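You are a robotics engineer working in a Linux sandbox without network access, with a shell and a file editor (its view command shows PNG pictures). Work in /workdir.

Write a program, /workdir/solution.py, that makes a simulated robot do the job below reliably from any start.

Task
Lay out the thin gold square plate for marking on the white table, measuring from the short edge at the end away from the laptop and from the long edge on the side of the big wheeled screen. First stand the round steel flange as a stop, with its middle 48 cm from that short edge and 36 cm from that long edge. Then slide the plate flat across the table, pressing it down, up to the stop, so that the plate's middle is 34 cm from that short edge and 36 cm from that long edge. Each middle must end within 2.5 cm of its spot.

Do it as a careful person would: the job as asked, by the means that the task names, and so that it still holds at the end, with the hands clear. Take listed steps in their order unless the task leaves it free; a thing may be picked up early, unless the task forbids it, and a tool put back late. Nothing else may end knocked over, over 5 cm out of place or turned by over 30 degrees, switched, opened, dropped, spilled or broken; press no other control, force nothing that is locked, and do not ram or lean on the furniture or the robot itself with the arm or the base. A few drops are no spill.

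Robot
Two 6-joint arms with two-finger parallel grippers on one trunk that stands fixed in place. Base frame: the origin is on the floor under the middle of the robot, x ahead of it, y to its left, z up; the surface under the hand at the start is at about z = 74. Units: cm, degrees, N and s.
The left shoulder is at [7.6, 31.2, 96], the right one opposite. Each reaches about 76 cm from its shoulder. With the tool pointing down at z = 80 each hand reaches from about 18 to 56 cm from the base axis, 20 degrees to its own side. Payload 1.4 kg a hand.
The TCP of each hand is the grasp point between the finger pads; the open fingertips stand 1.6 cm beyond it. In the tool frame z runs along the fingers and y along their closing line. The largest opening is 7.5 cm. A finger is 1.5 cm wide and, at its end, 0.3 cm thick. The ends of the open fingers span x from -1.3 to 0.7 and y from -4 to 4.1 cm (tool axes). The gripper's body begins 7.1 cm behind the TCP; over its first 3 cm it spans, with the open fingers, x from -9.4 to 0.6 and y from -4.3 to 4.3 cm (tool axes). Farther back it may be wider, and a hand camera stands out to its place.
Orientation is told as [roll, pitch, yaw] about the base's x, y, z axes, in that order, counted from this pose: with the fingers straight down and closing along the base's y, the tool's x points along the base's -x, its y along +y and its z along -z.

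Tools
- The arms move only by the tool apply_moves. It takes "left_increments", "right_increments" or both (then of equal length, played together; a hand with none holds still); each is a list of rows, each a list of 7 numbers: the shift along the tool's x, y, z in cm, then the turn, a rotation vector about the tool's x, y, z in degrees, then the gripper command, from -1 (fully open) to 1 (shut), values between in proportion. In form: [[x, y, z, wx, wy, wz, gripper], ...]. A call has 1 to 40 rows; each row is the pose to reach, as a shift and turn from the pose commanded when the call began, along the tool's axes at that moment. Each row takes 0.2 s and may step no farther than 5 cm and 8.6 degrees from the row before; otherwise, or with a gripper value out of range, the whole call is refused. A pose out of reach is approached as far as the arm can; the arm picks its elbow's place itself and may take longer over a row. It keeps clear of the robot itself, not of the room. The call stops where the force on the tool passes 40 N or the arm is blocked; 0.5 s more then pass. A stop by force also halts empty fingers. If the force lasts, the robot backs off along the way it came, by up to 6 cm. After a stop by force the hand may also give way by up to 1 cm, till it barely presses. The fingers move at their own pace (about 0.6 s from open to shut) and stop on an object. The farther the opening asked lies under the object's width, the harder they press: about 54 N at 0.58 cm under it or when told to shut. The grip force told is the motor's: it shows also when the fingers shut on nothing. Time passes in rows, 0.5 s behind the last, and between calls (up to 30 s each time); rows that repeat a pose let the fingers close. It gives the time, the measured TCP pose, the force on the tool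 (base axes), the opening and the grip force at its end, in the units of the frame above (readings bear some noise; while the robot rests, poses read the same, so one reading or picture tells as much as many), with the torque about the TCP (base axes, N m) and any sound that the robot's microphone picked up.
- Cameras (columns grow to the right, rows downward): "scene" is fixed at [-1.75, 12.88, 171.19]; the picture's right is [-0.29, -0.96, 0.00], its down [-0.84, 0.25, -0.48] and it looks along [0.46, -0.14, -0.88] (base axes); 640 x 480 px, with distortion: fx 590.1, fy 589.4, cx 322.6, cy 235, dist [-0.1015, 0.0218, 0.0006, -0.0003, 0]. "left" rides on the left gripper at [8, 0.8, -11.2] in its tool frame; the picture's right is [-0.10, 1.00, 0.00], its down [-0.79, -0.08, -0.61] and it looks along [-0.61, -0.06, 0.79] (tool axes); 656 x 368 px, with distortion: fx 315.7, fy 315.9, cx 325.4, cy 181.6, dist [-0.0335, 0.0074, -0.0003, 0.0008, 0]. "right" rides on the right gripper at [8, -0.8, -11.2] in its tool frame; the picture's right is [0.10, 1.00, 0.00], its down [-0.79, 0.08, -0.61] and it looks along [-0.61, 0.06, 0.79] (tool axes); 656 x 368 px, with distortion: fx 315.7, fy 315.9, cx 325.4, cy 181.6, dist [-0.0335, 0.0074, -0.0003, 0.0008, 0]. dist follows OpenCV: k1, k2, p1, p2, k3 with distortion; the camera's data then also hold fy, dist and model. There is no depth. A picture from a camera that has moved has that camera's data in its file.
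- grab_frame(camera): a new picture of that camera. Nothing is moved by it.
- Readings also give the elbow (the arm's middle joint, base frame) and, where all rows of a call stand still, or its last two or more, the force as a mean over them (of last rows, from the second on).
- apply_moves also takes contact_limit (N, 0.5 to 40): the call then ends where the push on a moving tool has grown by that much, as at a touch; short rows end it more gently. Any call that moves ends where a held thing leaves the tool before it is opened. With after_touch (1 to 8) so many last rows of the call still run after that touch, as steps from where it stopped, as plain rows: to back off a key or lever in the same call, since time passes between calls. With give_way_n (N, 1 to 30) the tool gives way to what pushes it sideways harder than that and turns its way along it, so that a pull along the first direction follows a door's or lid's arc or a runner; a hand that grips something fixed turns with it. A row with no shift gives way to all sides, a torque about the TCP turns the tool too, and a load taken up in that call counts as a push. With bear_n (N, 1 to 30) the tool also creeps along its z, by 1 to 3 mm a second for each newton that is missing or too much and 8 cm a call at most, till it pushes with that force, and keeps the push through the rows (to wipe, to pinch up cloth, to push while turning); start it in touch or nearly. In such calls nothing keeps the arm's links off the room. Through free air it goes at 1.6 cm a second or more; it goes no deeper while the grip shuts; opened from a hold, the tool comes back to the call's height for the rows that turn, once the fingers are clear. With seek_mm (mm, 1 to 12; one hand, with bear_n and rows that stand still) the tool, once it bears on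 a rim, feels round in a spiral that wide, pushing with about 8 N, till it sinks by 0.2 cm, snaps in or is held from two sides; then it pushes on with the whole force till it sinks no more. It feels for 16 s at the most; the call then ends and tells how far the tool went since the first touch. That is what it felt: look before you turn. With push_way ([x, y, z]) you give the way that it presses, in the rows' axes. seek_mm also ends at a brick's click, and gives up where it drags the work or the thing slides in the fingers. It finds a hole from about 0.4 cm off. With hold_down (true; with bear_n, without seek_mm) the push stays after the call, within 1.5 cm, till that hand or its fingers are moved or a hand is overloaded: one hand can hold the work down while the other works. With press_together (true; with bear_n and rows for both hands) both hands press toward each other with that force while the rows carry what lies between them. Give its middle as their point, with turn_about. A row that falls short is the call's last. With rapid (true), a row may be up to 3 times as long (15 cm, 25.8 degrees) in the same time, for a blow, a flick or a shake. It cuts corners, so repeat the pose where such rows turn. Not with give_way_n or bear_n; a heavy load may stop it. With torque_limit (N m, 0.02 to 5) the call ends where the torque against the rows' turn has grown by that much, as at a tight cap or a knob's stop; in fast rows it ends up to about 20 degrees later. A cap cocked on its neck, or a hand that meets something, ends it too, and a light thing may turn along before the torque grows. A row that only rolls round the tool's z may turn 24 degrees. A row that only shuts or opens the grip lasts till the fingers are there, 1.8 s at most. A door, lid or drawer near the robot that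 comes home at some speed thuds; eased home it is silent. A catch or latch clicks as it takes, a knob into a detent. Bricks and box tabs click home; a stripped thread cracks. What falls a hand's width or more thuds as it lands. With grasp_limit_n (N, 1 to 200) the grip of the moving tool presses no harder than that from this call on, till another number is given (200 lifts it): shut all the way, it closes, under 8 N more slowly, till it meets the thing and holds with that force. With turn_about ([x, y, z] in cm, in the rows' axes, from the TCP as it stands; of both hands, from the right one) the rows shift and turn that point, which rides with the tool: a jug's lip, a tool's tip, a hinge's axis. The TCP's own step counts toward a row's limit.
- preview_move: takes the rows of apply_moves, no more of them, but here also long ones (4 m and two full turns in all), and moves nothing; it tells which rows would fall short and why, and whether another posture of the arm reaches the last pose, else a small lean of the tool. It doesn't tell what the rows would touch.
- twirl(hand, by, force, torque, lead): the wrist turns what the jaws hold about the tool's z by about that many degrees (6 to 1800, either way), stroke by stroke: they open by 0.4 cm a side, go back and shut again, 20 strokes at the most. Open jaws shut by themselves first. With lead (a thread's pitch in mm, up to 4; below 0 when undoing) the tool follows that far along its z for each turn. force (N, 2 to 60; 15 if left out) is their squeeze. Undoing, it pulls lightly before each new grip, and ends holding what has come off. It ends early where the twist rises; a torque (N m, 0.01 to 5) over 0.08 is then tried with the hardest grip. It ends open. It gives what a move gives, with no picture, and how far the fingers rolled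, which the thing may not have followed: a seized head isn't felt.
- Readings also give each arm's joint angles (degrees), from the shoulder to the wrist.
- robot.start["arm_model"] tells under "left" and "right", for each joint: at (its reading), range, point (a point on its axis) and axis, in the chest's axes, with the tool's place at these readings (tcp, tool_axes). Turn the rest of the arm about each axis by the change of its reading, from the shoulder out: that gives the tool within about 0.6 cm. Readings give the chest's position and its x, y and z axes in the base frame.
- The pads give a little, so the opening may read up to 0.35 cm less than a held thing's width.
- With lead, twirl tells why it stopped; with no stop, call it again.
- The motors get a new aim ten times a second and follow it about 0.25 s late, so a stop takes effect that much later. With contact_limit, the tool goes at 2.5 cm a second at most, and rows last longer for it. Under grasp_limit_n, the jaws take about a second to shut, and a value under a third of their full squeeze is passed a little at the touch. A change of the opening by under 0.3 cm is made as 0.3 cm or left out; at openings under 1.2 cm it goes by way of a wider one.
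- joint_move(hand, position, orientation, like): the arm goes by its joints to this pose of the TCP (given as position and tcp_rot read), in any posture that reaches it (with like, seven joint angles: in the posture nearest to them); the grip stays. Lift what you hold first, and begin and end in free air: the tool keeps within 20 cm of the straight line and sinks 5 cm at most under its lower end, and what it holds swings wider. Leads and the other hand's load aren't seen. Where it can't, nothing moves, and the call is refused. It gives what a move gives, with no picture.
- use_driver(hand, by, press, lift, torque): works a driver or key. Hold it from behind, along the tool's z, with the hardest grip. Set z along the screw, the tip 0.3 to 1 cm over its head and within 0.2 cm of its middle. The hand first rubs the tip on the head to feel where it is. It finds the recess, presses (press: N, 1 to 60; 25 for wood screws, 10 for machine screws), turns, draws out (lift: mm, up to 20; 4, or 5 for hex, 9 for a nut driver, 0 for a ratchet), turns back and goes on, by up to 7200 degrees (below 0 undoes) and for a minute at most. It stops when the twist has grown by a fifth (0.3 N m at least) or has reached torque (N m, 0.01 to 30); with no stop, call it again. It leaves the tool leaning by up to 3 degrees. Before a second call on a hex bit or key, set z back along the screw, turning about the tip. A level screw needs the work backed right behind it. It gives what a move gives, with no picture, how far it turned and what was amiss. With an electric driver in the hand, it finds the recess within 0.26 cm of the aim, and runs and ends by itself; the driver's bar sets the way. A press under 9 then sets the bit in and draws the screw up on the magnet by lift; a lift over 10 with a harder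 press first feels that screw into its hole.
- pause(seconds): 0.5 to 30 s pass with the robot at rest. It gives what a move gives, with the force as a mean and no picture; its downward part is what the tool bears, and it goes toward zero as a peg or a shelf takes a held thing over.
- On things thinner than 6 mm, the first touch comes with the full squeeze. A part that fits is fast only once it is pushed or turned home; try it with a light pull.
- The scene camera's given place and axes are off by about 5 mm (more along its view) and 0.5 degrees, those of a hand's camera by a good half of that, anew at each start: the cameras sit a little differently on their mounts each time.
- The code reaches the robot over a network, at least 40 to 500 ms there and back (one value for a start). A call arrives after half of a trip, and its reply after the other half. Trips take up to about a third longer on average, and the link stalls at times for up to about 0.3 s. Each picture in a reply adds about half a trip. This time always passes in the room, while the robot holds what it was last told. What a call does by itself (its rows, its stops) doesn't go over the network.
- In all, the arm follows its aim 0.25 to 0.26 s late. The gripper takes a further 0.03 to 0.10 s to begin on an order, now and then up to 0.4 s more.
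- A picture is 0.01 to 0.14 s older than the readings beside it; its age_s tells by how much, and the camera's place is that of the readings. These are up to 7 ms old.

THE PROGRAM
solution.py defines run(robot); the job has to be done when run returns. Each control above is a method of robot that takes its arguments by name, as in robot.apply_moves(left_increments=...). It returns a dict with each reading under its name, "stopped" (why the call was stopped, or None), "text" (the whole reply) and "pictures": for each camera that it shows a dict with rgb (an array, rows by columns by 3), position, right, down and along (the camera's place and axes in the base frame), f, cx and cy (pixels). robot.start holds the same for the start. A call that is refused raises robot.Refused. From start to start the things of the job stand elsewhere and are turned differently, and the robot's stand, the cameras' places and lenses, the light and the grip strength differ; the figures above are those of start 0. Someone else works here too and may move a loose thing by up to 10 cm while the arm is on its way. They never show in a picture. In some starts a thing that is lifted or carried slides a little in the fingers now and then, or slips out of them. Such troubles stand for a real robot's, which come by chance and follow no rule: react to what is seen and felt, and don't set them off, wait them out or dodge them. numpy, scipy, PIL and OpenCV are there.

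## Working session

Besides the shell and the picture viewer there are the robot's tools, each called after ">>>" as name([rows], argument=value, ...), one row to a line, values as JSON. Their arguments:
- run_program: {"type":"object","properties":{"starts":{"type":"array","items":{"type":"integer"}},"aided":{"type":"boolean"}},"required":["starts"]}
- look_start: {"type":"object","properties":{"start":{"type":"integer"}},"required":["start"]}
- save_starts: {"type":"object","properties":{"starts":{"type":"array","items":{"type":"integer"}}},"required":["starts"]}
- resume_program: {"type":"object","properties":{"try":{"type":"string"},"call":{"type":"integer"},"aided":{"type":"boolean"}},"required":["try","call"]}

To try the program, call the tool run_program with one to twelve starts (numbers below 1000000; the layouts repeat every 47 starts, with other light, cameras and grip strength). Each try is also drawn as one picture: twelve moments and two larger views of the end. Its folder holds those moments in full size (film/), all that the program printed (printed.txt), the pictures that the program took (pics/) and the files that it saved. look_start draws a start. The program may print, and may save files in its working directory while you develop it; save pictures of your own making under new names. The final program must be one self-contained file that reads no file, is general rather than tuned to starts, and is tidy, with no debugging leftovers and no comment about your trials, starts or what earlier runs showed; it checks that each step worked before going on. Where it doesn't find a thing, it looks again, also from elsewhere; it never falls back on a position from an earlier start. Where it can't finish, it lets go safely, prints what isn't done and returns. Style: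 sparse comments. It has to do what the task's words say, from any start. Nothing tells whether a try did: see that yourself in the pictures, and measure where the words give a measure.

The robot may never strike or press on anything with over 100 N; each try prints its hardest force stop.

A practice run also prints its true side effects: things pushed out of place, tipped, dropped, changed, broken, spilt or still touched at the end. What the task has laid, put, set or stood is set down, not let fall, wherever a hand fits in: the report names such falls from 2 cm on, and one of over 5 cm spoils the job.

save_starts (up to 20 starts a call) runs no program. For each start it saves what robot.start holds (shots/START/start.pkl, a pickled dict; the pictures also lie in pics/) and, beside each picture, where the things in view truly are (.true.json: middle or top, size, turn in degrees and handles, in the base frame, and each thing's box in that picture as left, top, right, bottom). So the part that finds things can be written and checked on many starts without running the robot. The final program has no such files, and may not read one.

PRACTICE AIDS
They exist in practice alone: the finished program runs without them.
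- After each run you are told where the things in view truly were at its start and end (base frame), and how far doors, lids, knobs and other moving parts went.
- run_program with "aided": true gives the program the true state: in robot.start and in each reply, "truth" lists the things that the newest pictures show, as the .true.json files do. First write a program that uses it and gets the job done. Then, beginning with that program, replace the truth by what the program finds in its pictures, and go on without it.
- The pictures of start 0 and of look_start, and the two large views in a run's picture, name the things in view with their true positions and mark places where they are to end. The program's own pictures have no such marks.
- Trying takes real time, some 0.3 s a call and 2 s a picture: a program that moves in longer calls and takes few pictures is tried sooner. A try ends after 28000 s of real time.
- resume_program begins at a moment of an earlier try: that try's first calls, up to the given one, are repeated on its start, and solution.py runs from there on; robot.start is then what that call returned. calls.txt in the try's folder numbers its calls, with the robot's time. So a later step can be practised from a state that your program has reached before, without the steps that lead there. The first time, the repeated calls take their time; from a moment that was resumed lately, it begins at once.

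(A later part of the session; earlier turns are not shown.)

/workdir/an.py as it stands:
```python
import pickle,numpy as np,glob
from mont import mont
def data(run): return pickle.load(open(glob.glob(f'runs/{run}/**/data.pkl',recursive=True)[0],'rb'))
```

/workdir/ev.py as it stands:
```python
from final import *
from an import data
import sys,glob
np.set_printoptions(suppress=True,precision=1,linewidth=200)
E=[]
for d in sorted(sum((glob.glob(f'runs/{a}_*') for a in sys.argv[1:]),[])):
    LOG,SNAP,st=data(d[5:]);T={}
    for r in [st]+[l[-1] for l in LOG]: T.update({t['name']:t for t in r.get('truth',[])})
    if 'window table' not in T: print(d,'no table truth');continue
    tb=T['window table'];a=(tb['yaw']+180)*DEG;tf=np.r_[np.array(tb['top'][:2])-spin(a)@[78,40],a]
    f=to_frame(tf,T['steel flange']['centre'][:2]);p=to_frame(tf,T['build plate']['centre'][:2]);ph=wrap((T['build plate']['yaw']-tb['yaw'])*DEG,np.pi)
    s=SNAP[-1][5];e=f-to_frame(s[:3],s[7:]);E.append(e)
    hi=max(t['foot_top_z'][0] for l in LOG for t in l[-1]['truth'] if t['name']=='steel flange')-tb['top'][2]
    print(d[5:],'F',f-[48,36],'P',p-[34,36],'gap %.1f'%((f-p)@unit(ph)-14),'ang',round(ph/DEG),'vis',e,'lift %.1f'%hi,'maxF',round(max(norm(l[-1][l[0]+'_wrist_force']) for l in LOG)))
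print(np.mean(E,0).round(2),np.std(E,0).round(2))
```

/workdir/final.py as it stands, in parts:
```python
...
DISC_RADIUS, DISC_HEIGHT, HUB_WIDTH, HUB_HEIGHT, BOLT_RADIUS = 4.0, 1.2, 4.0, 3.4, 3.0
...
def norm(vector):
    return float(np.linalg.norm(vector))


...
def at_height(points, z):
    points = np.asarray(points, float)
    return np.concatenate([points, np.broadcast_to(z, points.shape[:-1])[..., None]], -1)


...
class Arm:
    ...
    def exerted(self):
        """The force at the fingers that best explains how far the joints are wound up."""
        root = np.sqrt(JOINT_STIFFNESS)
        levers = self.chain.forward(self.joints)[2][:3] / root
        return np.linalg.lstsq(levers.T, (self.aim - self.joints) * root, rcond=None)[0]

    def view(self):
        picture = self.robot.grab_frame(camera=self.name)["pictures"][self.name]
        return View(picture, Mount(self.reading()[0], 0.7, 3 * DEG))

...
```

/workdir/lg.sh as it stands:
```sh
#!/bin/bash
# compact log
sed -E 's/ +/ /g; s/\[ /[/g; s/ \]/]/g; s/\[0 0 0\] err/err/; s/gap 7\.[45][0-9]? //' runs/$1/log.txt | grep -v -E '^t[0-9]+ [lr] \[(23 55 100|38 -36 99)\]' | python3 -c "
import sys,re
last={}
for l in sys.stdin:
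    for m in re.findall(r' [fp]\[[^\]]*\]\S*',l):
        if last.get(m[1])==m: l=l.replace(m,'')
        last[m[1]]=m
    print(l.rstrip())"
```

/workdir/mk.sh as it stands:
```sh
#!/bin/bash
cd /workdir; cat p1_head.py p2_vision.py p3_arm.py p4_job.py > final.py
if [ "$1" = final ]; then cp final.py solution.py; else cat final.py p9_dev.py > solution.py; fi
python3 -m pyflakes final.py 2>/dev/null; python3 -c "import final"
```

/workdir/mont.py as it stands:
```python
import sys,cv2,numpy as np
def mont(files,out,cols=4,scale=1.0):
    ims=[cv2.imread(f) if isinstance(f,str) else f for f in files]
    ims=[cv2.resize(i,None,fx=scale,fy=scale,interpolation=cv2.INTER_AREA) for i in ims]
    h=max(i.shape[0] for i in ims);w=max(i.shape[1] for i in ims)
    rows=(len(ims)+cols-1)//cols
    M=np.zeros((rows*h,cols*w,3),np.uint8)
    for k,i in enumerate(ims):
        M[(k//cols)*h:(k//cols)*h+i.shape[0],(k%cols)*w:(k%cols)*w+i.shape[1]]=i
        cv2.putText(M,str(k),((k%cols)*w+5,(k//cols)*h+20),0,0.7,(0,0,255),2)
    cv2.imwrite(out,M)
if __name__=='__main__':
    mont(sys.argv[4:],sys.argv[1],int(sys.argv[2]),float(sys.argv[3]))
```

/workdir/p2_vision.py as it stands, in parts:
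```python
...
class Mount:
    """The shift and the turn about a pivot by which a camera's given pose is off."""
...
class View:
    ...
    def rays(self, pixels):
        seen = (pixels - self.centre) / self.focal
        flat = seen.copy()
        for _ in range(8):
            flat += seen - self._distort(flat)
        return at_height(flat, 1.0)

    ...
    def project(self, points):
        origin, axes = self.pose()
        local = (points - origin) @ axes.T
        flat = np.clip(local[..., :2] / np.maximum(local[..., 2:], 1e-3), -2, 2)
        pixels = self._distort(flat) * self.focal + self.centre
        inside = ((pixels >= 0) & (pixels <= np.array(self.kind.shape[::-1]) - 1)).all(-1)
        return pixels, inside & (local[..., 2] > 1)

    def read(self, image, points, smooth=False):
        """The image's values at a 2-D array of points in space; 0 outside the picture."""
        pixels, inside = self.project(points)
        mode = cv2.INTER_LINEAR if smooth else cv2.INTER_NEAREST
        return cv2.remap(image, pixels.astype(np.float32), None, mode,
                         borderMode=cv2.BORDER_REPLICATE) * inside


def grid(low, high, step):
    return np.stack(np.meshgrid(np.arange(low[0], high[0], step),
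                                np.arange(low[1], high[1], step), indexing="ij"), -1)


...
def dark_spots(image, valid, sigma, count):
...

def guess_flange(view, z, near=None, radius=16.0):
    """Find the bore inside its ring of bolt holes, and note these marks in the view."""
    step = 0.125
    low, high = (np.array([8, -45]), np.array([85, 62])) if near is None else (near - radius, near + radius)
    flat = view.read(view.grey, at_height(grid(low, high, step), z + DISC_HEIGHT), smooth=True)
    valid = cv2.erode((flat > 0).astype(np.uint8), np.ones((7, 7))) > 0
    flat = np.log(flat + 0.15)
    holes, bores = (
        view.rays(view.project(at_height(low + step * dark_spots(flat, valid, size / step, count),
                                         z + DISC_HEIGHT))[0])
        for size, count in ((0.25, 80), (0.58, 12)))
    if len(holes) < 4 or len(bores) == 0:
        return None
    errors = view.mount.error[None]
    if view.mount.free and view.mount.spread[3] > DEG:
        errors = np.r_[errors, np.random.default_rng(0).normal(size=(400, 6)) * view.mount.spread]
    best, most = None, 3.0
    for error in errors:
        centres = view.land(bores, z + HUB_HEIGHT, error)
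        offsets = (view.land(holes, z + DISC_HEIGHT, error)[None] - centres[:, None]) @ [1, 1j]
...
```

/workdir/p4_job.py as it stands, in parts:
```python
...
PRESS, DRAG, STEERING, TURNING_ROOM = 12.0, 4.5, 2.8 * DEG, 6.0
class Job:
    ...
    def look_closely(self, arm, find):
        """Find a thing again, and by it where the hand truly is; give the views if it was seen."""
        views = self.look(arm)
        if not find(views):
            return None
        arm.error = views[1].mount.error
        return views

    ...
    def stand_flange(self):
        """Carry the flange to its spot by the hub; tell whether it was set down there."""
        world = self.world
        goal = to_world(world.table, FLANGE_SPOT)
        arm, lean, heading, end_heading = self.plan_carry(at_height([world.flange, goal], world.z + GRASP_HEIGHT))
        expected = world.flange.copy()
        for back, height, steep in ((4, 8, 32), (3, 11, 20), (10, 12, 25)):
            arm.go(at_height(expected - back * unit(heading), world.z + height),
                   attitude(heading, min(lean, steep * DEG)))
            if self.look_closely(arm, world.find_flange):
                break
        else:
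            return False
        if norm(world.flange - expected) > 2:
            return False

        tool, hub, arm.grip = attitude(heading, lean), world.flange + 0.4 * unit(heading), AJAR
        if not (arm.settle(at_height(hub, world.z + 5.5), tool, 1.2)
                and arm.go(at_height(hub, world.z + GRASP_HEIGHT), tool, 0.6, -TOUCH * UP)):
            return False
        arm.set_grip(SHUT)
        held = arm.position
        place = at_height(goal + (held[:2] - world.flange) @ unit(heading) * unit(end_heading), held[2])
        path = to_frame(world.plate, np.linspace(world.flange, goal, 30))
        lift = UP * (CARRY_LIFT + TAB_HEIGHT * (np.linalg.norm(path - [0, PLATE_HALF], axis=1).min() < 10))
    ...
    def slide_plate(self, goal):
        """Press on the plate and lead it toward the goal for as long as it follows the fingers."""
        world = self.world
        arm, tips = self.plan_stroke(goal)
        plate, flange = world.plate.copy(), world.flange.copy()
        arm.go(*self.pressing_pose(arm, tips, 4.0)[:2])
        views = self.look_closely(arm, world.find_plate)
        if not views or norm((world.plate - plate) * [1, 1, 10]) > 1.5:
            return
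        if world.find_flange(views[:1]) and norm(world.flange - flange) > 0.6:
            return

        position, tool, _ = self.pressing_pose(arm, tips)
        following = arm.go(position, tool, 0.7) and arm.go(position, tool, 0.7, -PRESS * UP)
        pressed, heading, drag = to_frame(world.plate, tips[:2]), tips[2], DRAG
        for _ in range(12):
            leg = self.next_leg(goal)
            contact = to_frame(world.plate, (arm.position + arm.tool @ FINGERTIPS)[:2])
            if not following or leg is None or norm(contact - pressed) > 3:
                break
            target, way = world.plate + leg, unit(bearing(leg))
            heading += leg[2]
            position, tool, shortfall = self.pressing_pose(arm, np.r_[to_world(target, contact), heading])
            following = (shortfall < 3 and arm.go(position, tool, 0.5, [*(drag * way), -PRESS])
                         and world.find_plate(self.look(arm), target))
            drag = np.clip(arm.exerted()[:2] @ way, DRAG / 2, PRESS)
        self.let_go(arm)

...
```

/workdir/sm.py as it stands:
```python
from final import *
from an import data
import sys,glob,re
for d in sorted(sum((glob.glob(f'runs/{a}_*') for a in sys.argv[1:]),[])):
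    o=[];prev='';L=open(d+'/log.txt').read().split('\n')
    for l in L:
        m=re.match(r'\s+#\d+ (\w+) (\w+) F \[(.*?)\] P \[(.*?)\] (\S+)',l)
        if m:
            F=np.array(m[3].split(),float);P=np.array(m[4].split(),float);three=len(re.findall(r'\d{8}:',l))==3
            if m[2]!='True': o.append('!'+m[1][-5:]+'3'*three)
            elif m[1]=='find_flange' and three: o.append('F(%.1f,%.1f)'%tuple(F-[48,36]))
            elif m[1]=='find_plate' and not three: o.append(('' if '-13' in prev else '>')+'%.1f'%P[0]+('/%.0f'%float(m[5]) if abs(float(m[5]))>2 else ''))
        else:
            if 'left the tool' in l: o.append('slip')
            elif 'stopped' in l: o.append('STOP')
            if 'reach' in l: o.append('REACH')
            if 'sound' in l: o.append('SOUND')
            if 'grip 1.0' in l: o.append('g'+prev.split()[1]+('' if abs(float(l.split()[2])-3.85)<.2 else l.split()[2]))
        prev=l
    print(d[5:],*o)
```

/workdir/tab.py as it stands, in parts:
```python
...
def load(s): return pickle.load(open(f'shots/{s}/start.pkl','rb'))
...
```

View /workdir/v/fl.png

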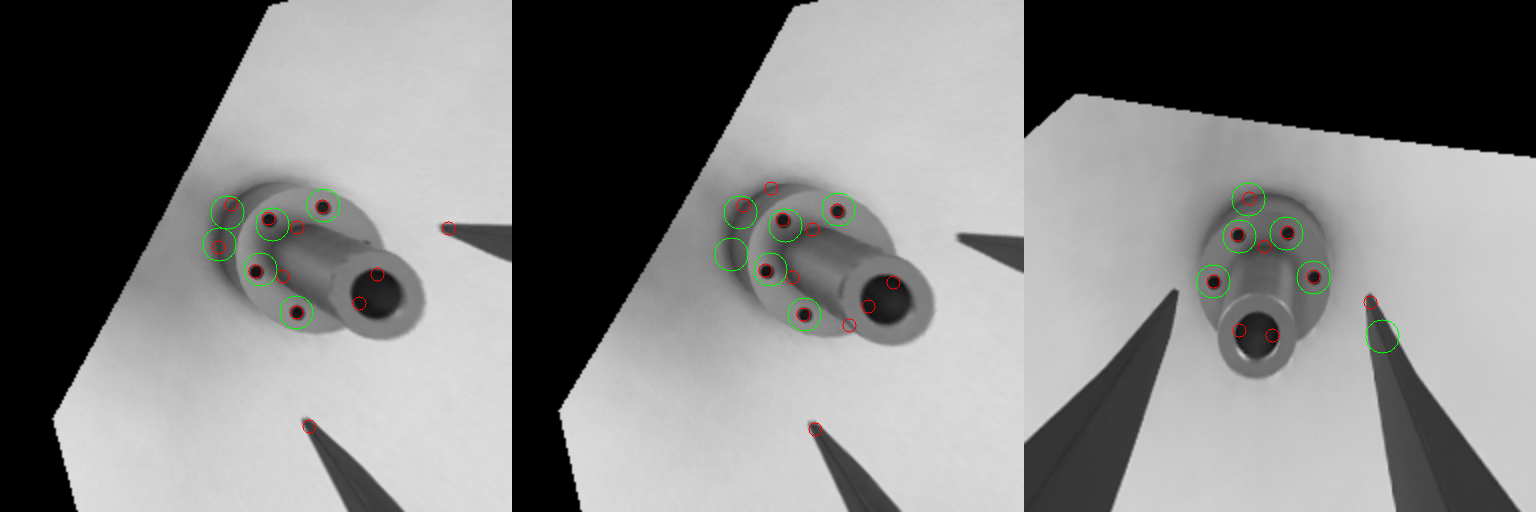

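```bash
cd /workdir && cp final.py final_old.py && python3 - <<'E'
s=open('p2_vision.py').read()
old=s[s.index('def guess_flange'):s.index('    if len(holes) < 4 or')]
new='''def guess_flange(view, z, near=None, radius=16.0):
    """Find the bore inside its ring of bolt holes, and note these marks in the view."""
    low, high = (np.array([8, -45]), np.array([85, 62])) if near is None else (near - radius, near + radius)

    def openings(height, size, count, step=0.125):
        flat = view.read(view.grey, at_height(grid(low, high, step), z + height), smooth=True)
        valid = cv2.erode((flat > 0).astype(np.uint8), np.ones((7, 7))) > 0
        spots = low + step * dark_spots(np.log(flat + 0.15), valid, size / step, count)
        return view.rays(view.project(at_height(spots, z + height))[0])

    holes, bores = openings(DISC_HEIGHT, 0.25, 80), openings(HUB_HEIGHT, 0.6, 12)
'''
s=s.replace(old,new)
open('p2_vision.py','w').write(s)
s=open('p4_job.py').read()
s=s.replace('''            if self.look_closely(arm, world.find_flange):
                break
''','''            views = self.look_closely(arm, world.find_flange)
            if views and norm(world.flange - expected) > 2:
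                return False
            if views and views[1].marks is not None:
                break
''').replace('''        if norm(world.flange - expected) > 2:
            return False

        tool''','''
        tool''')
s=s.replace('''            drag = np.clip(arm.exerted()[:2] @ way, DRAG / 2, PRESS)
''','''            stuck = norm((world.plate - target + leg)[:2]) < 0.1
            drag = np.clip(drag + 1.5 if stuck else arm.exerted()[:2] @ way, DRAG / 2, PRESS)
''')
open('p4_job.py','w').write(s)
E
./mk.sh; cat tv.py; cat > x4.py <<'E'
import final as N, final_old as O
import numpy as np,glob,pickle,collections
from multiprocessing import Pool
def f(d):
    LOG,SNAP,st=pickle.load(open(d+'/data.pkl','rb'));out=[]
    for i,(name,pics,errs,before,a,after,T) in enumerate(SNAP):
        if name!='find_flange': continue
        for k,(p,e) in enumerate(zip(pics,errs)):
            r=[]
            for M in (O,N):
                m=M.Mount(e[0],*((.7,3*M.DEG) if k else (.6,.5*M.DEG)));m.error=e[1].copy();m.free=e[2]
                v=M.View(p,m);c=M.guess_flange(v,before[3],before[7:])
                r.append('none' if c is None else 'ok' if np.linalg.norm(c-after[7:])<(6 if k else 1) else 'far')
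            out.append((('scene' if k==0 else 'close' if len(pics)==2 else 'park'),*r,d,i))
    return out
if __name__=='__main__':
    R=sum(Pool(8).map(f,sorted(glob.glob('runs/01[0-36]_*'))),[])
    print(collections.Counter(r[:3] for r in R))
    for r in R:
        if 'far' in r[1:3] and r[0]!='park' or (r[0]!='park' and r[1]=='ok' and r[2]!='ok'): print(r)
E
nproc; time python3 x4.py
```

```text
import sys,time
exec(open('p1_head.py').read()+open('p2_vision.py').read())
from tab import load,truth,tframe,S
from mont import mont
np.set_printoptions(suppress=True,linewidth=200,precision=2)
def mk(r,k,scene=None):
    p=r['pictures'][k]
    v=View(p,(scene or Mount(p['position'],0.6,0.5*DEG)) if k=='scene' else Mount(np.array(p['position'])+13.8*np.array(p['along']),0.7,3*DEG));v.rgb=p['rgb'];return v
def draw(w,v):
    im=v.rgb[...,::-1].copy()
    px=lambda r:(v._distort(r[:,:2])*v.focal+v.centre).round().astype(int)
    st,sp,_=w._outline(v.pose()[0])
    for a,b in zip(st,sp):
        p,ok=v.project(a+np.linspace(0,1,60)[:,None]*b)
        for q in p[ok].round().astype(int): cv2.circle(im,tuple(map(int,q)),1,(255,0,0),-1)
    for k,r in w.match(v,2,range(8)).items():
        p=px(r);im[p[:,1],p[:,0]]=(0,0,255)
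    if v.marks is not None:
        for q in px(v.marks): cv2.circle(im,tuple(map(int,q)),2,(0,255,0),-1)
    return im
def report(w,T):
    f=np.array(T['steel flange']['centre'][:2]);a=(T['build plate']['yaw']+180)*DEG;pl=np.array(T['build plate']['centre'][:2])-1.25*unit(a+np.pi/2)
    z=T['steel flange']['foot_top_z'][0]+.05
    out=dict(absF=w.flange-f,dz=round(w.z-z,1),yaw=round(wrap(w.plate[2]-a)/DEG))
    if 'window table' in T:
        c,u,v=tframe(T['window table']);tf=np.r_[c,bearing(u)]
        out.update(relF=to_frame(w.table,w.flange)-to_frame(tf,f),relP=to_frame(w.table,w.plate[:2])-to_frame(tf,pl))
    return out
if __name__=='__main__':
    ss=[int(a) for a in sys.argv[1:]] or S;ims=[];E=[];H=[];A=[]
    for s in ss:
        d=load(s);T=truth(s);t=time.time()
        V=[mk(d,k) for k in('scene','right','left')];w=World();ok=w.survey(V);o=report(w,T)
        bad=not ok or abs(o['yaw'])>3 or norm(o['absF'])>1.5 or ('relF' in o and max(norm(o['relF']),norm(o['relP']))>.8) or V[0].marks is None
        if bad or len(ss)<10: print(s,ok,*[f'{k} {np.round(x,1)}' for k,x in o.items()],w.seen(V).astype(int),[0 if v.marks is None else len(v.marks) for v in V],round(time.time()-t,1))
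        if ok and 'relF' in o: E.append(np.r_[o['relF'],o['relP'],o['absF'],o['dz']]);H.append(V[1].mount.error/[1,1,1,DEG,DEG,DEG])
        ims+=[draw(w,v) for v in V]
    print(len(E),'median',np.median(E,0),'mad',1.48*np.median(np.abs(E-np.median(E,0)),0));print('hand',np.mean(H,0),np.std(H,0))
    if len(ss)<10: mont(ims,'v/m1.png',3,.8)
2
Counter({('scene', 'ok', 'ok'): 159, ('park', 'none', 'none'): 156, ('park', 'ok', 'ok'): 93, ('scene', 'none', 'none'): 82, ('close', 'ok', 'ok'): 65, ('close', 'none', 'ok'): 24, ('park', 'far', 'far'): 5, ('park', 'ok', 'far'): 1, ('park', 'none', 'ok'): 1})
real	0m58.301s
user	1m38.210s
sys	0m1.998s
```

```bash
cd /workdir && python3 tv.py
```

```text
2 False absF [ 0.1 -0.8] dz 0.5 yaw 0 relF [26.5  0.3] relP [26.4  0.6] [ 0 45  0 72 20 19 19 12] [7, 5, 0] 1.3
7 False absF [0.4 0. ] dz 0.3 yaw -1 relF [-0.4 -0.2] relP [-0.2 -0.5] [10 61  0 41 20 19 15  8] [7, 6, 6] 1.2
9 False absF [0.3 0.1] dz 0.0 yaw 0 [ 3 75  0 36 20 20 14 12] [7, 6, 6] 1.4
10 True absF [-0.9 -0.6] dz 0.1 yaw 1 relF [-0.1 -0.1] relP [2.1 0.3] [29 67  0 84 17  9 13 10] [7, 5, 0] 1.6
13 False absF [-0.2  0.7] dz -0.0 yaw 1 relF [-0.2  0.2] relP [-0.2  0.2] [10 32  0 78 20 20 11 11] [7, 7, 0] 1.2
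23 True absF [-0.2  0.5] dz -0.2 yaw 0 relF [ 0.1 -0. ] relP [ 0.1 -0. ] [23 43  0 87 20 20  9 12] [0, 0, 7] 1.0
26 True absF [0.1 0.5] dz -0.3 yaw 0 relF [-0.2  0. ] relP [-0.1 -0.1] [28 51  0 60 20 19 11 13] [0, 5, 6] 1.0
33 True absF [0.1 0.4] dz 0.2 yaw 0 relF [0.  0.3] relP [-0.1  0.2] [28 64  0 46 21 17 14 11] [0, 5, 7] 1.1
38 False absF [ 0.  -0.2] dz 0.5 yaw 0 relF [-0.1 -0.1] relP [ 0.2 -0.2] [ 8 51  0 76 21 21 10 11] [7, 6, 0] 1.2
40 False absF [0.1 0. ] dz 0.3 yaw 0 relF [-0.3  0.1] relP [-0.3  0.1] [10 81  0 34 20 13 17 12] [0, 6, 6] 1.2
45 False absF [ 0.2 -0. ] dz 0.0 yaw 0 relF [0.1 0.2] relP [-0.   0.3] [10 41  0 62 20 16 13 11] [7, 6, 6] 1.4
54 False absF [0.5 1. ] dz 0.2 yaw -1 relF [ 2.4 -0.3] relP [ 2.5 -0.6] [ 0 48  0 53 19 20 15 11] [7, 6, 0] 1.2
58 False absF [0.3 0.1] dz -0.2 yaw 0 relF [35.5  0. ] relP [35.5 -0.1] [ 0 40  0 55 20 21 18 11] [7, 7, 7] 1.4
46 median [-0.09  0.04 -0.12  0.    0.08  0.27  0.1 ] mad [0.14 0.18 0.13 0.4  0.27 0.34 0.22]
hand [ 0.07 -0.06  0.03 -1.09 -0.4  -0.09] [0.41 0.43 0.35 1.92 2.02 2.29]
```

>>> run_program(starts=[4,16,17,18,19,20,23,24,25,26,27,28], aided=true)

```text
start 4: the program ran to its end; ended at 109 s after 79 calls; force stops 1, the hardest at 40 N; side effects: none; picture: runs/017_start4/film.png
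truly, at the start (base frame, cm): steel flange middle [39.2, 18.2, 75.3], turned 103.0 degrees; window table top [89.6, 6.8, 73.6], turned -169.0 degrees; build plate middle [31.6, -9.5, 74.4], turned -169.0 degrees
truly, at the end (base frame, cm): steel flange middle [61.2, -2.8, 75.3], turned 73.0 degrees; window table top [89.6, 6.8, 73.6], turned -169.0 degrees; build plate middle [47.4, -5.2, 74.4], turned -169.0 degrees
The flange is 48.0 cm from the short edge and 36.2 cm from the long edge.
The plate is 34.1 cm from the short edge and 35.3 cm from the long edge.

start 16: the program ran to its end; ended at 90 s after 45 calls; force stops 0; side effects: none; picture: runs/017_start16/film.png
truly, at the start (base frame, cm): steel flange middle [46.8, 7.9, 76.1], turned -96.0 degrees; window table top [89.2, 7.6, 74.4], turned -168.0 degrees; build plate middle [31.4, -9.7, 75.2], turned -168.0 degrees
truly, at the end (base frame, cm): steel flange middle [60.2, -2.3, 76.1], turned -111.0 degrees; window table top [89.2, 7.6, 74.4], turned -168.0 degrees; build plate middle [46.5, -5.1, 75.2], turned -168.0 degrees
The flange is 47.5 cm from the short edge and 36.4 cm from the long edge.
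The plate is 33.4 cm from the short edge and 35.4 cm from the long edge.

start 17: the program ran to its end; ended at 84 s after 45 calls; force stops 0; side effects: none; picture: runs/017_start17/film.png
truly, at the start (base frame, cm): steel flange middle [47.5, 23.9, 76.0], turned -63.0 degrees; window table top [94.9, 10.9, 74.3], turned -168.0 degrees; build plate middle [36.8, -5.5, 75.1], turned -168.0 degrees
truly, at the end (base frame, cm): steel flange middle [66.7, 0.8, 76.0], turned -81.0 degrees; window table top [94.9, 10.9, 74.3], turned -168.0 degrees; build plate middle [52.7, -1.2, 75.1], turned -169.0 degrees
The flange is 48.3 cm from the short edge and 35.7 cm from the long edge.
The plate is 34.2 cm from the short edge and 35.3 cm from the long edge.

start 18: the program ran to its end; ended at 139 s after 73 calls; force stops 0; side effects: none; picture: runs/017_start18/film.png
truly, at the start (base frame, cm): steel flange middle [52.9, 28.2, 75.1], turned 46.0 degrees; window table top [88.5, 18.5, 73.4], turned -167.0 degrees; build plate middle [31.0, 0.3, 74.2], turned -167.0 degrees
truly, at the end (base frame, cm): steel flange middle [59.8, 8.2, 75.1], turned 23.0 degrees; window table top [88.5, 18.5, 73.4], turned -167.0 degrees; build plate middle [46.1, 5.4, 74.2], turned -166.0 degrees
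The flange is 47.8 cm from the short edge and 36.4 cm from the long edge.
The plate is 33.7 cm from the short edge and 35.7 cm from the long edge.

start 19: the program ran to its end; ended at 86 s after 54 calls; force stops 0; side effects: none; picture: runs/017_start19/film.png
truly, at the start (base frame, cm): steel flange middle [42.6, 23.9, 76.0], turned -102.0 degrees; window table top [89.2, 19.6, 74.3], turned -163.0 degrees; build plate middle [33.1, -2.7, 75.1], turned -163.0 degrees
truly, at the end (base frame, cm): steel flange middle [61.5, 6.9, 76.0], turned -116.0 degrees; window table top [89.2, 19.6, 74.3], turned -163.0 degrees; build plate middle [48.1, 3.2, 75.1], turned -162.0 degrees
The flange is 47.8 cm from the short edge and 36.0 cm from the long edge.
The plate is 33.8 cm from the short edge and 35.3 cm from the long edge.

start 20: the program ran to its end; ended at 92 s after 55 calls; force stops 0; side effects: none; picture: runs/017_start20/film.png
truly, at the start (base frame, cm): steel flange middle [49.2, 14.9, 76.1], turned -104.0 degrees; window table top [88.7, 6.0, 74.4], turned -170.0 degrees; build plate middle [30.3, -9.0, 75.2], turned -170.0 degrees
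truly, at the end (base frame, cm): steel flange middle [60.1, -3.2, 76.1], turned -124.0 degrees; window table top [88.7, 6.0, 74.4], turned -170.0 degrees; build plate middle [46.3, -5.1, 75.2], turned -170.0 degrees
The flange is 48.0 cm from the short edge and 36.0 cm from the long edge.
The plate is 34.1 cm from the short edge and 35.3 cm from the long edge.

start 23: the program ran to its end; ended at 109 s after 58 calls; force stops 1, the hardest at 40 N; side effects: none; picture: runs/017_start23/film.png
truly, at the start (base frame, cm): steel flange middle [34.7, 25.6, 76.5], turned 117.0 degrees; window table top [88.0, 19.1, 74.8], turned -163.0 degrees; build plate middle [31.7, -2.7, 75.6], turned -163.0 degrees
truly, at the end (base frame, cm): steel flange middle [60.9, 7.1, 76.5], turned 102.0 degrees; window table top [88.0, 19.1, 74.8], turned -163.0 degrees; build plate middle [47.5, 3.2, 75.6], turned -163.0 degrees
The flange is 48.6 cm from the short edge and 36.4 cm from the long edge.
The plate is 34.6 cm from the short edge and 35.2 cm from the long edge.

start 24: the program ran to its end; ended at 98 s after 47 calls; force stops 0; side effects: none; picture: runs/017_start24/film.png
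truly, at the start (base frame, cm): steel flange middle [47.1, 24.5, 76.0], turned 128.0 degrees; window table top [91.8, 18.5, 74.3], turned -163.0 degrees; build plate middle [35.7, -3.7, 75.1], turned -163.0 degrees
truly, at the end (base frame, cm): steel flange middle [64.6, 6.0, 76.0], turned 111.0 degrees; window table top [91.8, 18.5, 74.3], turned -163.0 degrees; build plate middle [51.1, 2.1, 75.1], turned -163.0 degrees
The flange is 48.3 cm from the short edge and 36.1 cm from the long edge.
The plate is 34.3 cm from the short edge and 35.2 cm from the long edge.

start 25: the program ran to its end; ended at 190 s after 109 calls; force stops 1, the hardest at 42 N; side effects: none; picture: runs/017_start25/film.png
truly, at the start (base frame, cm): steel flange middle [49.0, 24.2, 76.3], turned 123.0 degrees; window table top [91.8, 25.4, 74.6], turned -160.0 degrees; build plate middle [37.0, 0.2, 75.4], turned -160.0 degrees
truly, at the end (base frame, cm): steel flange middle [65.3, 11.1, 76.3], turned 117.0 degrees; window table top [91.8, 25.4, 74.6], turned -160.0 degrees; build plate middle [52.0, 6.6, 75.4], turned -160.0 degrees
The flange is 48.2 cm from the short edge and 35.8 cm from the long edge.
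The plate is 34.1 cm from the short edge and 35.0 cm from the long edge.

start 26: the program ran to its end; ended at 106 s after 64 calls; force stops 0; side effects: none; picture: runs/017_start26/film.png
truly, at the start (base frame, cm): steel flange middle [44.7, 27.8, 75.6], turned 14.0 degrees; window table top [88.8, 17.7, 73.9], turned -161.0 degrees; build plate middle [33.4, -6.0, 74.7], turned -161.0 degrees
truly, at the end (base frame, cm): steel flange middle [61.9, 3.9, 75.6], turned -9.0 degrees; window table top [88.8, 17.7, 73.9], turned -161.0 degrees; build plate middle [48.3, 0.2, 74.7], turned -161.0 degrees
The flange is 47.9 cm from the short edge and 35.7 cm from the long edge.
The plate is 33.9 cm from the short edge and 35.2 cm from the long edge.

start 27: the program ran to its end; ended at 78 s after 52 calls; force stops 0; side effects: none; picture: runs/017_start27/film.png
truly, at the start (base frame, cm): steel flange middle [51.5, 27.5, 76.3], turned -169.0 degrees; window table top [92.6, 13.9, 74.6], turned -168.0 degrees; build plate middle [34.7, -3.0, 75.4], turned -168.0 degrees
truly, at the end (base frame, cm): steel flange middle [64.5, 4.0, 76.3], turned -178.0 degrees; window table top [92.6, 13.9, 74.6], turned -168.0 degrees; build plate middle [50.8, 1.5, 75.4], turned -168.0 degrees
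The flange is 48.5 cm from the short edge and 36.0 cm from the long edge.
The plate is 34.5 cm from the short edge and 35.3 cm from the long edge.

start 28: the program ran to its end; ended at 115 s after 72 calls; force stops 0; side effects: none; picture: runs/017_start28/film.png
truly, at the start (base frame, cm): steel flange middle [43.9, 20.0, 76.2], turned -40.0 degrees; window table top [90.1, 11.5, 74.5], turned -167.0 degrees; build plate middle [32.5, -6.4, 75.3], turned -167.0 degrees
truly, at the end (base frame, cm): steel flange middle [62.5, 1.3, 76.2], turned -65.0 degrees; window table top [90.1, 11.5, 74.5], turned -167.0 degrees; build plate middle [48.9, -1.5, 75.3], turned -167.0 degrees
The flange is 48.8 cm from the short edge and 36.3 cm from the long edge.
The plate is 34.8 cm from the short edge and 35.4 cm from the long edge.
```

```bash
cd /workdir && python3 sm.py 017; python3 ev.py 017; for s in 4 23 25; do echo == $s; ./lg.sh 017_start$s | grep -B5 -A4 'stopped.*force' | cut -c1-330; done
```

```text
017_start16 gr F(-0.5,0.4) >17.7 >22.3 >28.9 >32.3 >33.4 F(-0.5,0.4)
017_start17 gl F(0.3,-0.3) >17.8 >23.0 >27.9 >32.8 >34.3 F(0.3,-0.3)
017_start18 gl slip F(-2.4,20.4) gl slip F(-1.1,13.7) gl F(-0.3,0.4) >17.8 >21.8 >26.7 >32.6 >33.7 F(-0.2,0.4)
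017_start19 gl F(-0.2,0.0) >17.7 >21.9 >27.1 >31.4 >33.1 >33.5 >33.5 >33.8 F(-0.2,0.0)
017_start20 F(-8.5,27.4) gl F(-0.0,-0.0) >17.6 >21.4 >28.7 >33.4 >33.7 >34.0 F(0.0,-0.0)
017_start23 STOP F(-19.2,25.7) gl F(0.5,0.4) >17.8 >20.4 >26.8 >30.3 >33.1 >34.6 F(0.6,0.4)
017_start24 gl F(0.3,0.1) >17.8 >22.8 >28.1 >32.5 >34.3 F(0.3,0.1)
017_start25 !lange F(-17.1,19.4) gl slip F(-17.6,19.9) gl slip F(-16.6,18.3) gl F(0.7,-0.8) gl F(0.0,-0.2) >17.8 >22.9 >28.2 >33.5 >34.0 >34.0 >34.1 F(0.2,-0.2)
017_start26 gl F(0.2,-1.0) gl F(-0.1,-0.3) >17.8 >21.7 >28.5 >31.5 >33.9 F(-0.1,-0.3)
017_start27 F(-14.1,19.5) gl F(0.5,0.0) >17.8 >22.5 >28.8 >32.7 >34.5 F(0.5,0.0)
017_start28 !lange F(-7.8,29.1) gl F(1.2,0.6) gl F(0.8,0.3) >17.7 >23.1 >28.1 >33.7 >34.8 F(0.8,0.3)
017_start4 gr F(-0.8,0.6) gr F(-0.1,0.2) >20.4 F(-0.1,0.2) >20.4 22.9 >29.2 >31.9 >33.1 >33.8 >33.8 >34.1 F(0.0,0.2)
017_start16 F [-0.4  0.3] P [-0.4  0.5] gap -0.0 ang 0 vis [ 0.  -0.1] lift 1.9 maxF 19
017_start17 F [ 0.3 -0. ] P [0.2 0.9] gap 0.1 ang -1 vis [0.  0.3] lift 1.3 maxF 18
017_start18 F [-0.3  0.4] P [-0.3  0.8] gap -0.0 ang 1 vis [-0.  0.] lift 1.3 maxF 16
017_start19 F [-0.2 -0. ] P [-0.1  0.3] gap -0.1 ang 1 vis [ 0.  -0.1] lift 1.2 maxF 21
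017_start20 F [ 0.2 -0.1] P [0.3 0.4] gap -0.1 ang 0 vis [ 0.2 -0.1] lift 1.1 maxF 19
017_start23 F [0.6 0.4] P [0.6 0.6] gap -0.0 ang 0 vis [0.  0.1] lift 1.4 maxF 20
017_start24 F [ 0.3 -0. ] P [0.3 0.2] gap 0.1 ang 0 vis [-0.  -0.1] lift 1.0 maxF 17
017_start25 F [ 0.2 -0.4] P [ 0.2 -0.1] gap 0.0 ang 0 vis [ 0.1 -0.2] lift 1.2 maxF 17
017_start26 F [ 0.1 -0.3] P [0.  0.6] gap 0.1 ang 0 vis [0.2 0. ] lift 1.7 maxF 17
017_start27 F [0.5 0.2] P [0.5 0.6] gap -0.1 ang 0 vis [-0.1  0.2] lift 1.3 maxF 17
017_start28 F [0.8 0.3] P [0.9 0.6] gap -0.1 ang 0 vis [0. 0.] lift 1.0 maxF 19
017_start4 F [ 0.3 -0. ] P [0.3 0.3] gap 0.0 ang 0 vis [ 0.3 -0.2] lift 1.8 maxF 18
[ 0.1 -0. ] [0.1 0.1]
== 4
== 23
 #0 survey True F [28.8 61.72] P [17.8 34.22] 0.0 99099995:7 79000382:0 95059995:0 [24.83 -41.68 0.3 74.73] 1.1s
t16 l [30.3 26.4 82.7] h-8 l30 err [0.1 -0. 0.3] [0 -1 0] F [-3 2 1] f[34.7 25.6 76.5]117/0 p[31.7 -2.7 75.6]-163/0
 #1 find_flange True F [28.8 61.7] P [17.8 34.22] 0.0 99099995:7 00096002:7 [-0.3 0.2 0.3 0.7 -0.4 -3.4] 0.1s
t19 l [34.6 25.7 80.2] h-8 l30 err [-0.3 0.1 -0.2] [0 0 0] F [-3 2 1] gap 6.12
t21 l [34.6 25.7 77.4] h-8 l30 [0 0 -2] err [-0.6 0.1 0.4] [0 1 0] F [1 1 1] gap 6.12 stopped in row 7 (left hand): the force on the tool passed its limit at 40 N (the readings are from after the stop); the commanded pose is now the measured one
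t23 l [34. 25.8 82.7] h-8 l28 err [-0.2 0. -0.1] [0 0 0] F [0 0 -3] gap 6.12
 #2 find_plate True F [28.8 61.7] P [17.8 34.22] 0.0 99099995:0 79000392:0 95059995:0 0.1s
 #3 find_flange True F [28.8 61.72] P [17.8 34.22] 0.0 99099995:7 79000392:0 95059995:0 0.1s
t33 l [30.3 26.4 82.7] h-8 l30 err [0.1 -0.1 0.3] [0 0 -1] F [0 1 2]
== 25
```

```bash
cd /workdir && ./lg.sh 017_start4 | head -48| cut -c1-250; echo; ./lg.sh 017_start25 | head -50| cut -c1-250; grep -n -i 'stop\|40 N' runs/017_start{4,23,25}/calls.txt | cut -c1-300
```

```text
 #0 survey True F [30.71 61.26] P [17.73 34.38] 0.1 99099894:7 49000683:0 90099935:6 [21.44 -47.54 0.19 73.85] 1.0s
t15 r [37.5 15.2 81.9] h55 l32 err [-0.1 0. 0.1] [0 0 0] F [-3 -6 0] f[39.2 18.2 75.3]103/0 p[31.6 -9.5 74.4]-169/0
 #1 find_flange True F [30.68 61.27] P [17.73 34.38] 0.1 99099894:5 00090000:6 [0.8 -1.2 -1.1 -2.2 1.6 -2.2] 0.1s
t17 r [40. 18.8 79.4] h55 l35 err [-0.1 -0.1 0.] [0 0 0] F [-7 -12 1] gap 6.09
t19 r [40. 18.8 76.6] h55 l35 [0 0 -2] err [-0.3 -0.6 -0.1] [-1 1 0] F [-4 -6 6] gap 6.09
 grip 1.0 3.84 [39.7 18.3 76.5] f[39.4 18.2 75.3]103/0
t24 r [39.7 18.3 78.3] h55 l35 [0 0 5] err [-0.1 -0.3 -1.1] [-1 0 0] F [2 3 -9] gap 3.84 f[39.2 17.8 75.6]103/0
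t30 r [61.4 -3. 78.3] h26 l35 [0 0 5] err [0. -0. 0.1] [0 0 0] F [-8 -3 -5] gap 3.84 f[60.5 -2.5 77.2]74/2
t32 r [61.4 -3. 76.5] h26 l35 [0 0 5] err [-0.1 -0.1 0.1] [0 0 0] F [-16 -8 -3] gap 3.84 f[60.4 -2.6 75.4]74/2
t34 r [61.3 -3.1 76.6] h26 l35 [0 0 -1] err [-0.2 0. -0.1] [-1 0 0] F [6 4 2] gap 3.84 f[60.3 -2.6 75.4]74/1
t35 r [61.2 -3.1 76.4] h26 l35 err [-0. 0. 0.] [0 0 0] F [-1 -1 1] gap 3.84
 grip -0.62 6.05 [61.2 -3.1 76.5] f[60.3 -2.7 75.3]74/0
t38 r [61.2 -3.1 81.9] h26 l35 err [-0.1 -0.1 -0.8] [0 1 0] F [-7 -4 -3] gap 6.05
 #2 find_plate True F [30.68 61.27] P [17.75 34.38] 0.0 99099984:0 49000683:0 90099944:0 0.1s
 #3 find_flange True F [47.22 36.56] P [17.75 34.38] 0.0 99099984:7 49000684:0 90099944:0 0.5s
t47 r [57.2 -4.4 81.9] h27 l32 err [-0. 0.1 0.1] [0 0 0] F [-8 -4 1]
 #4 find_flange True F [47.24 36.54] P [17.75 34.38] 0.0 99094074:6 09090000:6 [0.2 -0.9 -0.8 -0.9 2.6 -1.3] 0.1s
t49 r [61.1 -2.4 79.4] h27 l35 err [-0.1 -0.2 0.3] [0 0 0] F [-7 -4 0] gap 6.09
t52 r [61.1 -2.4 76.6] h27 l35 [0 0 -2] err [-0.5 -0.3 -0.1] [-1 1 0] F [-3 -2 5] gap 6.09
 grip 1.0 3.84 [60.6 -2.7 76.6] f[60.3 -2.6 75.3]73/0
t55 r [60.6 -2.7 78.4] h27 l35 [0 0 5] err [-0.1 -0.1 -1.2] [0 1 0] F [8 4 -7] gap 3.84 f[60. -2.8 75.6]73/0
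t56 r [61.4 -3.1 78.4] h26 l35 [0 0 5] err [0.1 -0. 0.2] [0 -1 0] F [-7 -4 -4] gap 3.84 f[61.1 -2.8 77.2]73/2
t58 r [61.4 -3.1 76.6] h26 l35 [0 0 5] err [0.1 0.1 0.3] [0 -1 0] F [-1 -1 -3] gap 3.84 f[61.1 -2.8 75.4]73/1
t60 r [61.5 -2.9 76.6] h26 l36 [0 0 -1] err [-0.1 0. 0.] [0 0 0] F [-5 -3 2] gap 3.84 f[61.1 -2.8 75.3]73/0
t61 r [61.4 -2.9 76.6] h26 l35 err [0. 0.1 0.1] [0 0 0] F [0 1 2] gap 3.84
 grip -0.62 6.05 [61.4 -2.9 76.6]
t64 r [61.4 -2.9 81.9] h26 l36 err [-0.1 -0.1 -0.9] [0 0 0] F [-1 0 -3] gap 6.05
 #5 find_plate True F [47.24 36.54] P [17.75 34.39] 0.1 99099884:0 49000683:0 90099944:0 0.1s
 #6 find_flange True F [47.94 36.22] P [17.75 34.39] 0.1 99099884:7 49000684:0 90099944:0 0.1s
t73 r [32.3 -10.3 79.9] h30 l15 err [-0.4 -0.1 -0.4] [0 1 0] F [-4 -5 0] p[35.5 -15.6 74.4]-169/0
 #7 find_plate True F [47.94 36.22] P [20.43 27.61] -0.3 99098941:0 09077406:0 [0.2 -0.7 -0.2 -1.5 2. -1.7] 0.1s
t74 r [32. -11.2 81.9] h28 l12 err [-0.1 0. -0.3] [0 0 0] F [1 0 -4]
 #8 find_plate True F [47.94 36.22] P [20.45 27.6] -0.4 99098985:0 49000582:0 90099965:0 0.1s
 #9 find_flange True F [47.94 36.22] P [20.45 27.6] -0.4 99098985:7 49000582:0 90099965:0 0.1s
t81 r [36.3 -16.5 79.9] h29 l15 err [-0.1 0.1 -0.2] [0 0 0] F [1 -1 2]
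 #10 find_plate True F [47.94 36.22] P [20.42 27.6] -0.3 99098845:0 09088503:0 [0. -0.5 -0.1 -0.8 2.2 -1.7] 0.1s
 #11 find_flange True F [47.94 36.22] P [20.42 27.6] -0.3 99098845:7 0.0s
t83 r [36.3 -16.5 75.9] h29 l15 err [-0.1 0.1 -0.1] [0 0 0] F [2 2 4]
t85 r [36.3 -16.5 75.9] h29 l15 [0 0 -12] err [-0.2 -0. -0.2] [0 0 0] F [1 1 10]
t89 r [39.6 -13.3 75.9] h29 l15 [3 3 -12] err [-1.2 -0.7 -0.3] [-2 3 0] F [-6 -5 15] p[37.7 -13.4 74.4]-169/0
 #12 find_plate True F [47.94 36.22] P [22.95 29.34] -0.2 89099845:0 09076503:0 [0.1 -0.8 -0. -1.2 2.3 -1.9] 0.0s
t92 r [42.5 -10.1 75.9] h30 l15 [4 4 -12] err [1.1 0.8 -0.1] [1 -3 0] F [-5 -6 9] p[43.1 -8.7 74.4]-168/0
 #13 find_plate True F [47.94 36.22] P [29.22 32.82] 0.5 99098844:0 09067503:0 [0.2 -0.9 -0.2 -1.3 2.2 -1.8] 0.1s
t94 r [46.6 -6.1 75.9] h29 l15 [2 2 -12] err [-0.6 -0.5 -0.2] [-1 1 0] F [-6 -6 14] p[45.3 -6.2 74.4]-168/0
 #14 find_plate True F [47.94 36.22] P [31.92 34.84] 0.5 99098945:0 09087502:0 [0.3 -1. -0.1 -1.4 2.1 -1.8] 0.1s
t96 r [47.9 -5.7 75.9] h29 l15 [4 2 -12] err [-0.7 -0.6 -0.2] [-1 2 0] F [-9 -5 14] p[46.4 -5.6 74.4]-168/0
 #15 find_plate True F [47.94 36.22] P [33.09 35.23] 0.2 99097835:0 07086502:0 [0.1 -0.7 -0.1 -1.2 2.3 -1.5] 0.1s
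t98 r [48.1 -6. 75.9] h28 l15 [5 2 -12] err [-0.2 -0.1 -0.2] [-1 0 0] F [-5 -1 11] p[47.1 -5.3 74.4]-168/0

 #0 survey True F [37.52 53.85] P [17.79 34.26] 0.0 99099995:7 98000183:6 99045795:0 [32.89 -40.07 0.35 74.32] 1.2s
t14 l [45.4 24.1 82.3] h-9 l32 err [-0.7 0.1 -0.5] [0 1 0] F [-3 2 2] f[42.3 23.4 76.3]126/0 p[37. 0.2 75.4]-160/0
 #1 find_flange False F [37.52 53.85] P [17.79 34.26] 0.0 99099995:0 00003000:0 [0. 0. 0. 0. 0. 0.] 0.3s
t16 l [46.4 23.9 85.3] h-9 l20 err [-0.2 0.1 -0.2] [0 0 0] F [-7 1 -1]
 #2 find_flange True F [30.92 55.4] P [17.79 34.26] 0.0 99099995:7 00005000:0 [0. 0. 0. 0. 0. 0.] 0.1s
 #3 find_plate True F [30.92 55.4] P [17.78 34.26] 0.0 99099995:0 98000182:0 99045795:0 0.1s
 #4 find_flange True F [30.94 55.4] P [17.78 34.26] 0.0 99099995:7 90000000:0 99045795:0 0.2s
t27 l [38.7 23.4 82.3] h-11 l32 err [-0.5 0. -0.4] [0 1 0] F [-1 2 3]
 #5 find_flange True F [30.96 55.44] P [17.78 34.26] 0.0 99099995:0 00098003:6 [0.1 -1. 0.9 -0.4 -4. -1.3] 0.2s
t30 l [43.1 22.6 79.8] h-11 l40 err [-0.2 0.2 -0.3] [0 1 0] F [-6 0 2] gap 6.1
t32 l [43.1 22.6 77.] h-11 l40 [0 0 -2] err [-0.5 0. -0.1] [0 1 0] F [-4 1 8] gap 6.09 f[42.5 23.3 76.3]127/0
 grip 1.0 3.89 [42.7 22.5 77.] f[42.6 23.4 76.3]126/0
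t37 l [42.7 22.5 78.8] h-11 l40 [0 0 5] err [1.9 -0.4 1.5] [-1 -5 0] F [2 1 -1] gap 0.11 f[41.7 23.7 76.3]125/0 stopped in row 10 (left hand): the held thing left the tool; the commanded pose is now the measured one
t38 l [44.6 22.1 80.3] h-11 l45 err [-0. 0. -0.] [0 0 0] F [-1 0 -1] gap 0.0
 grip -0.62 6.1 [44.6 22.1 80.3]
t41 l [44.6 22.1 82.3] h-11 l45 err [0. -0.1 -0.1] [0 0 0] F [0 -1 -2] gap 6.1
 #6 find_plate True F [30.96 55.44] P [17.78 34.25] 0.0 99099995:0 98000182:0 99045795:0 0.1s
 #7 find_flange True F [30.39 55.9] P [17.78 34.25] 0.0 99099995:7 90000000:0 99045795:0 0.2s
t52 l [38. 23.7 82.3] h-11 l32 err [-0.4 0.1 -0.3] [0 1 0] F [0 0 1]
 #8 find_flange True F [30.4 55.94] P [17.78 34.25] 0.0 99099995:0 09099403:6 [0.1 -0.9 0.8 -1. -5.3 -2.] 0.2s
t54 l [42.4 22.9 79.8] h-11 l40 err [-0.6 0.1 -0.1] [0 1 0] F [-3 0 2] gap 6.1
t56 l [42.4 22.9 79.8] h-11 l40 err [0.1 -0. -0.1] [0 1 0] F [-2 1 1] gap 6.1
t58 l [42.4 22.9 77.] h-11 l40 [0 0 -2] err [-0.2 0. -0.2] [0 1 0] F [-2 1 7] gap 6.1 f[41.7 23.6 76.3]126/0
 grip 1.0 3.86 [42.2 22.9 76.9]
t62 l [42.2 22.9 78.7] h-11 l40 [0 0 5] err [-0.1 0. -0.5] [0 1 0] F [0 0 -8] gap 3.86 f[41.5 23.8 77.5]126/0
t65 l [65.6 10.3 78.7] h-18 l40 [0 0 5] err [-16.7 9.8 2.6] [-2 -6 6] F [0 0 1] gap 0.0 f[43.2 22.5 76.3]123/0 stopped in row 7 (left hand): the held thing left the tool; the commanded pose is now the measured one
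t66 l [48.9 20.1 81.2] h-13 l46 err [0. 0. -0.] [0 0 0] F [-1 0 0] gap 0.0
 grip -0.62 6.09 [48.9 20.1 81.2]
 #9 find_plate True F [30.4 55.94] P [17.78 34.26] 0.0 99099995:0 98000192:0 99045795:0 0.1s
 #10 find_flange True F [31.41 54.28] P [17.78 34.26] 0.0 99099995:7 90000000:0 99045795:0 0.2s
t78 l [39.6 22.6 82.3] h-12 l32 err [-0.4 -0. -0.4] [0 1 0] F [-4 3 2]
 #11 find_flange True F [31.42 54.32] P [17.78 34.26] 0.0 99099995:0 08004402:7 [0.2 -0.9 0.9 -1.4 -4. -1.3] 0.2s
t81 l [43.9 21.7 79.8] h-12 l40 err [-0.2 0. 0.] [0 0 0] F [-1 0 3] gap 6.09
t84 l [43.9 21.7 77.] h-12 l40 [0 0 -2] err [-0.5 -0. -0.] [0 1 0] F [-4 1 7] gap 6.09 f[43.3 22.4 76.3]124/0
 grip 1.0 3.88 [43.5 21.8 77.] f[43.3 22.4 76.3]123/0
t87 l [43.5 21.8 78.8] h-12 l40 [0 0 5] err [-0.6 0. -0.5] [0 2 0] F [-1 0 -9] gap 3.86 f[42.6 22.6 77.4]122/1
t92 l [65.4 10.4 78.8] h-18 l40 [0 0 5] err [-0.3 -0. -0.3] [0 1 0] F [-15 5 -4] gap 3.85 f[65.4 10.9 76.7]117/1
t94 l [65.4 10.4 77.] h-18 l40 [0 0 5] err [0. -0. 1.1] [0 0 0] F [-5 2 -2] gap 3.85 f[65.8 10.8 76.3]117/0
t96 l [65.4 10.3 77.] h-18 l40 [0 0 -1] err [0.1 -0.1 0.8] [0 0 0] F [-8 3 5] gap 3.85 f[66. 10.7 76.3]116/0
t98 l [65.5 10.2 77.8] h-18 l40 err [0. -0. 0.2] [0 0 0] F [-8 3 0] gap 3.85
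 grip -0.62 6.05 [65.5 10.2 78.] f[66. 10.6 76.3]116/0
t101 l [65.5 10.2 82.3] h-18 l40 err [0. -0.1 -0.6] [0 1 0] F [-1 1 -2] gap 6.05
 #12 find_plate True F [31.42 54.32] P [17.78 34.25] 0.0 99099995:0 99000182:0 99045795:0 0.1s
 #13 find_flange True F [48.7 35.17] P [17.78 34.25] 0.0 99099995:7 96000080:5 99045795:0 0.5s
t115 l [62.5 11.1 82.3] h-18 l32 err [0.2 -0.2 0.2] [0 0 0] F [-11 5 0]
 #14 find_flange True F [48.7 35.23] P [17.78 34.25] 0.0 99099995:0 09000000:7 [0.6 -1.2 0.2 -1.5 -4.3 -2.2] 0.2s
t118 l [66.7 9.8 79.8] h-18 l40 err [-0.2 -0.3 0.2] [0 0 -1] F [-14 4 0] gap 6.05
t119 l [66.7 9.8 79.8] h-18 l40 err [0.2 -0.1 0.2] [0 0 0] F [-8 2 0] gap 6.05
t122 l [66.7 9.8 77.] h-18 l40 [0 0 -2] err [-0.1 0.1 0.3] [0 1 0] F [-3 1 5] gap 6.05 f[66.1 10.6 76.3]117/0
 grip 1.0 3.84 [66.7 9.9 77.3] f[66.1 10.5 76.3]117/0
```

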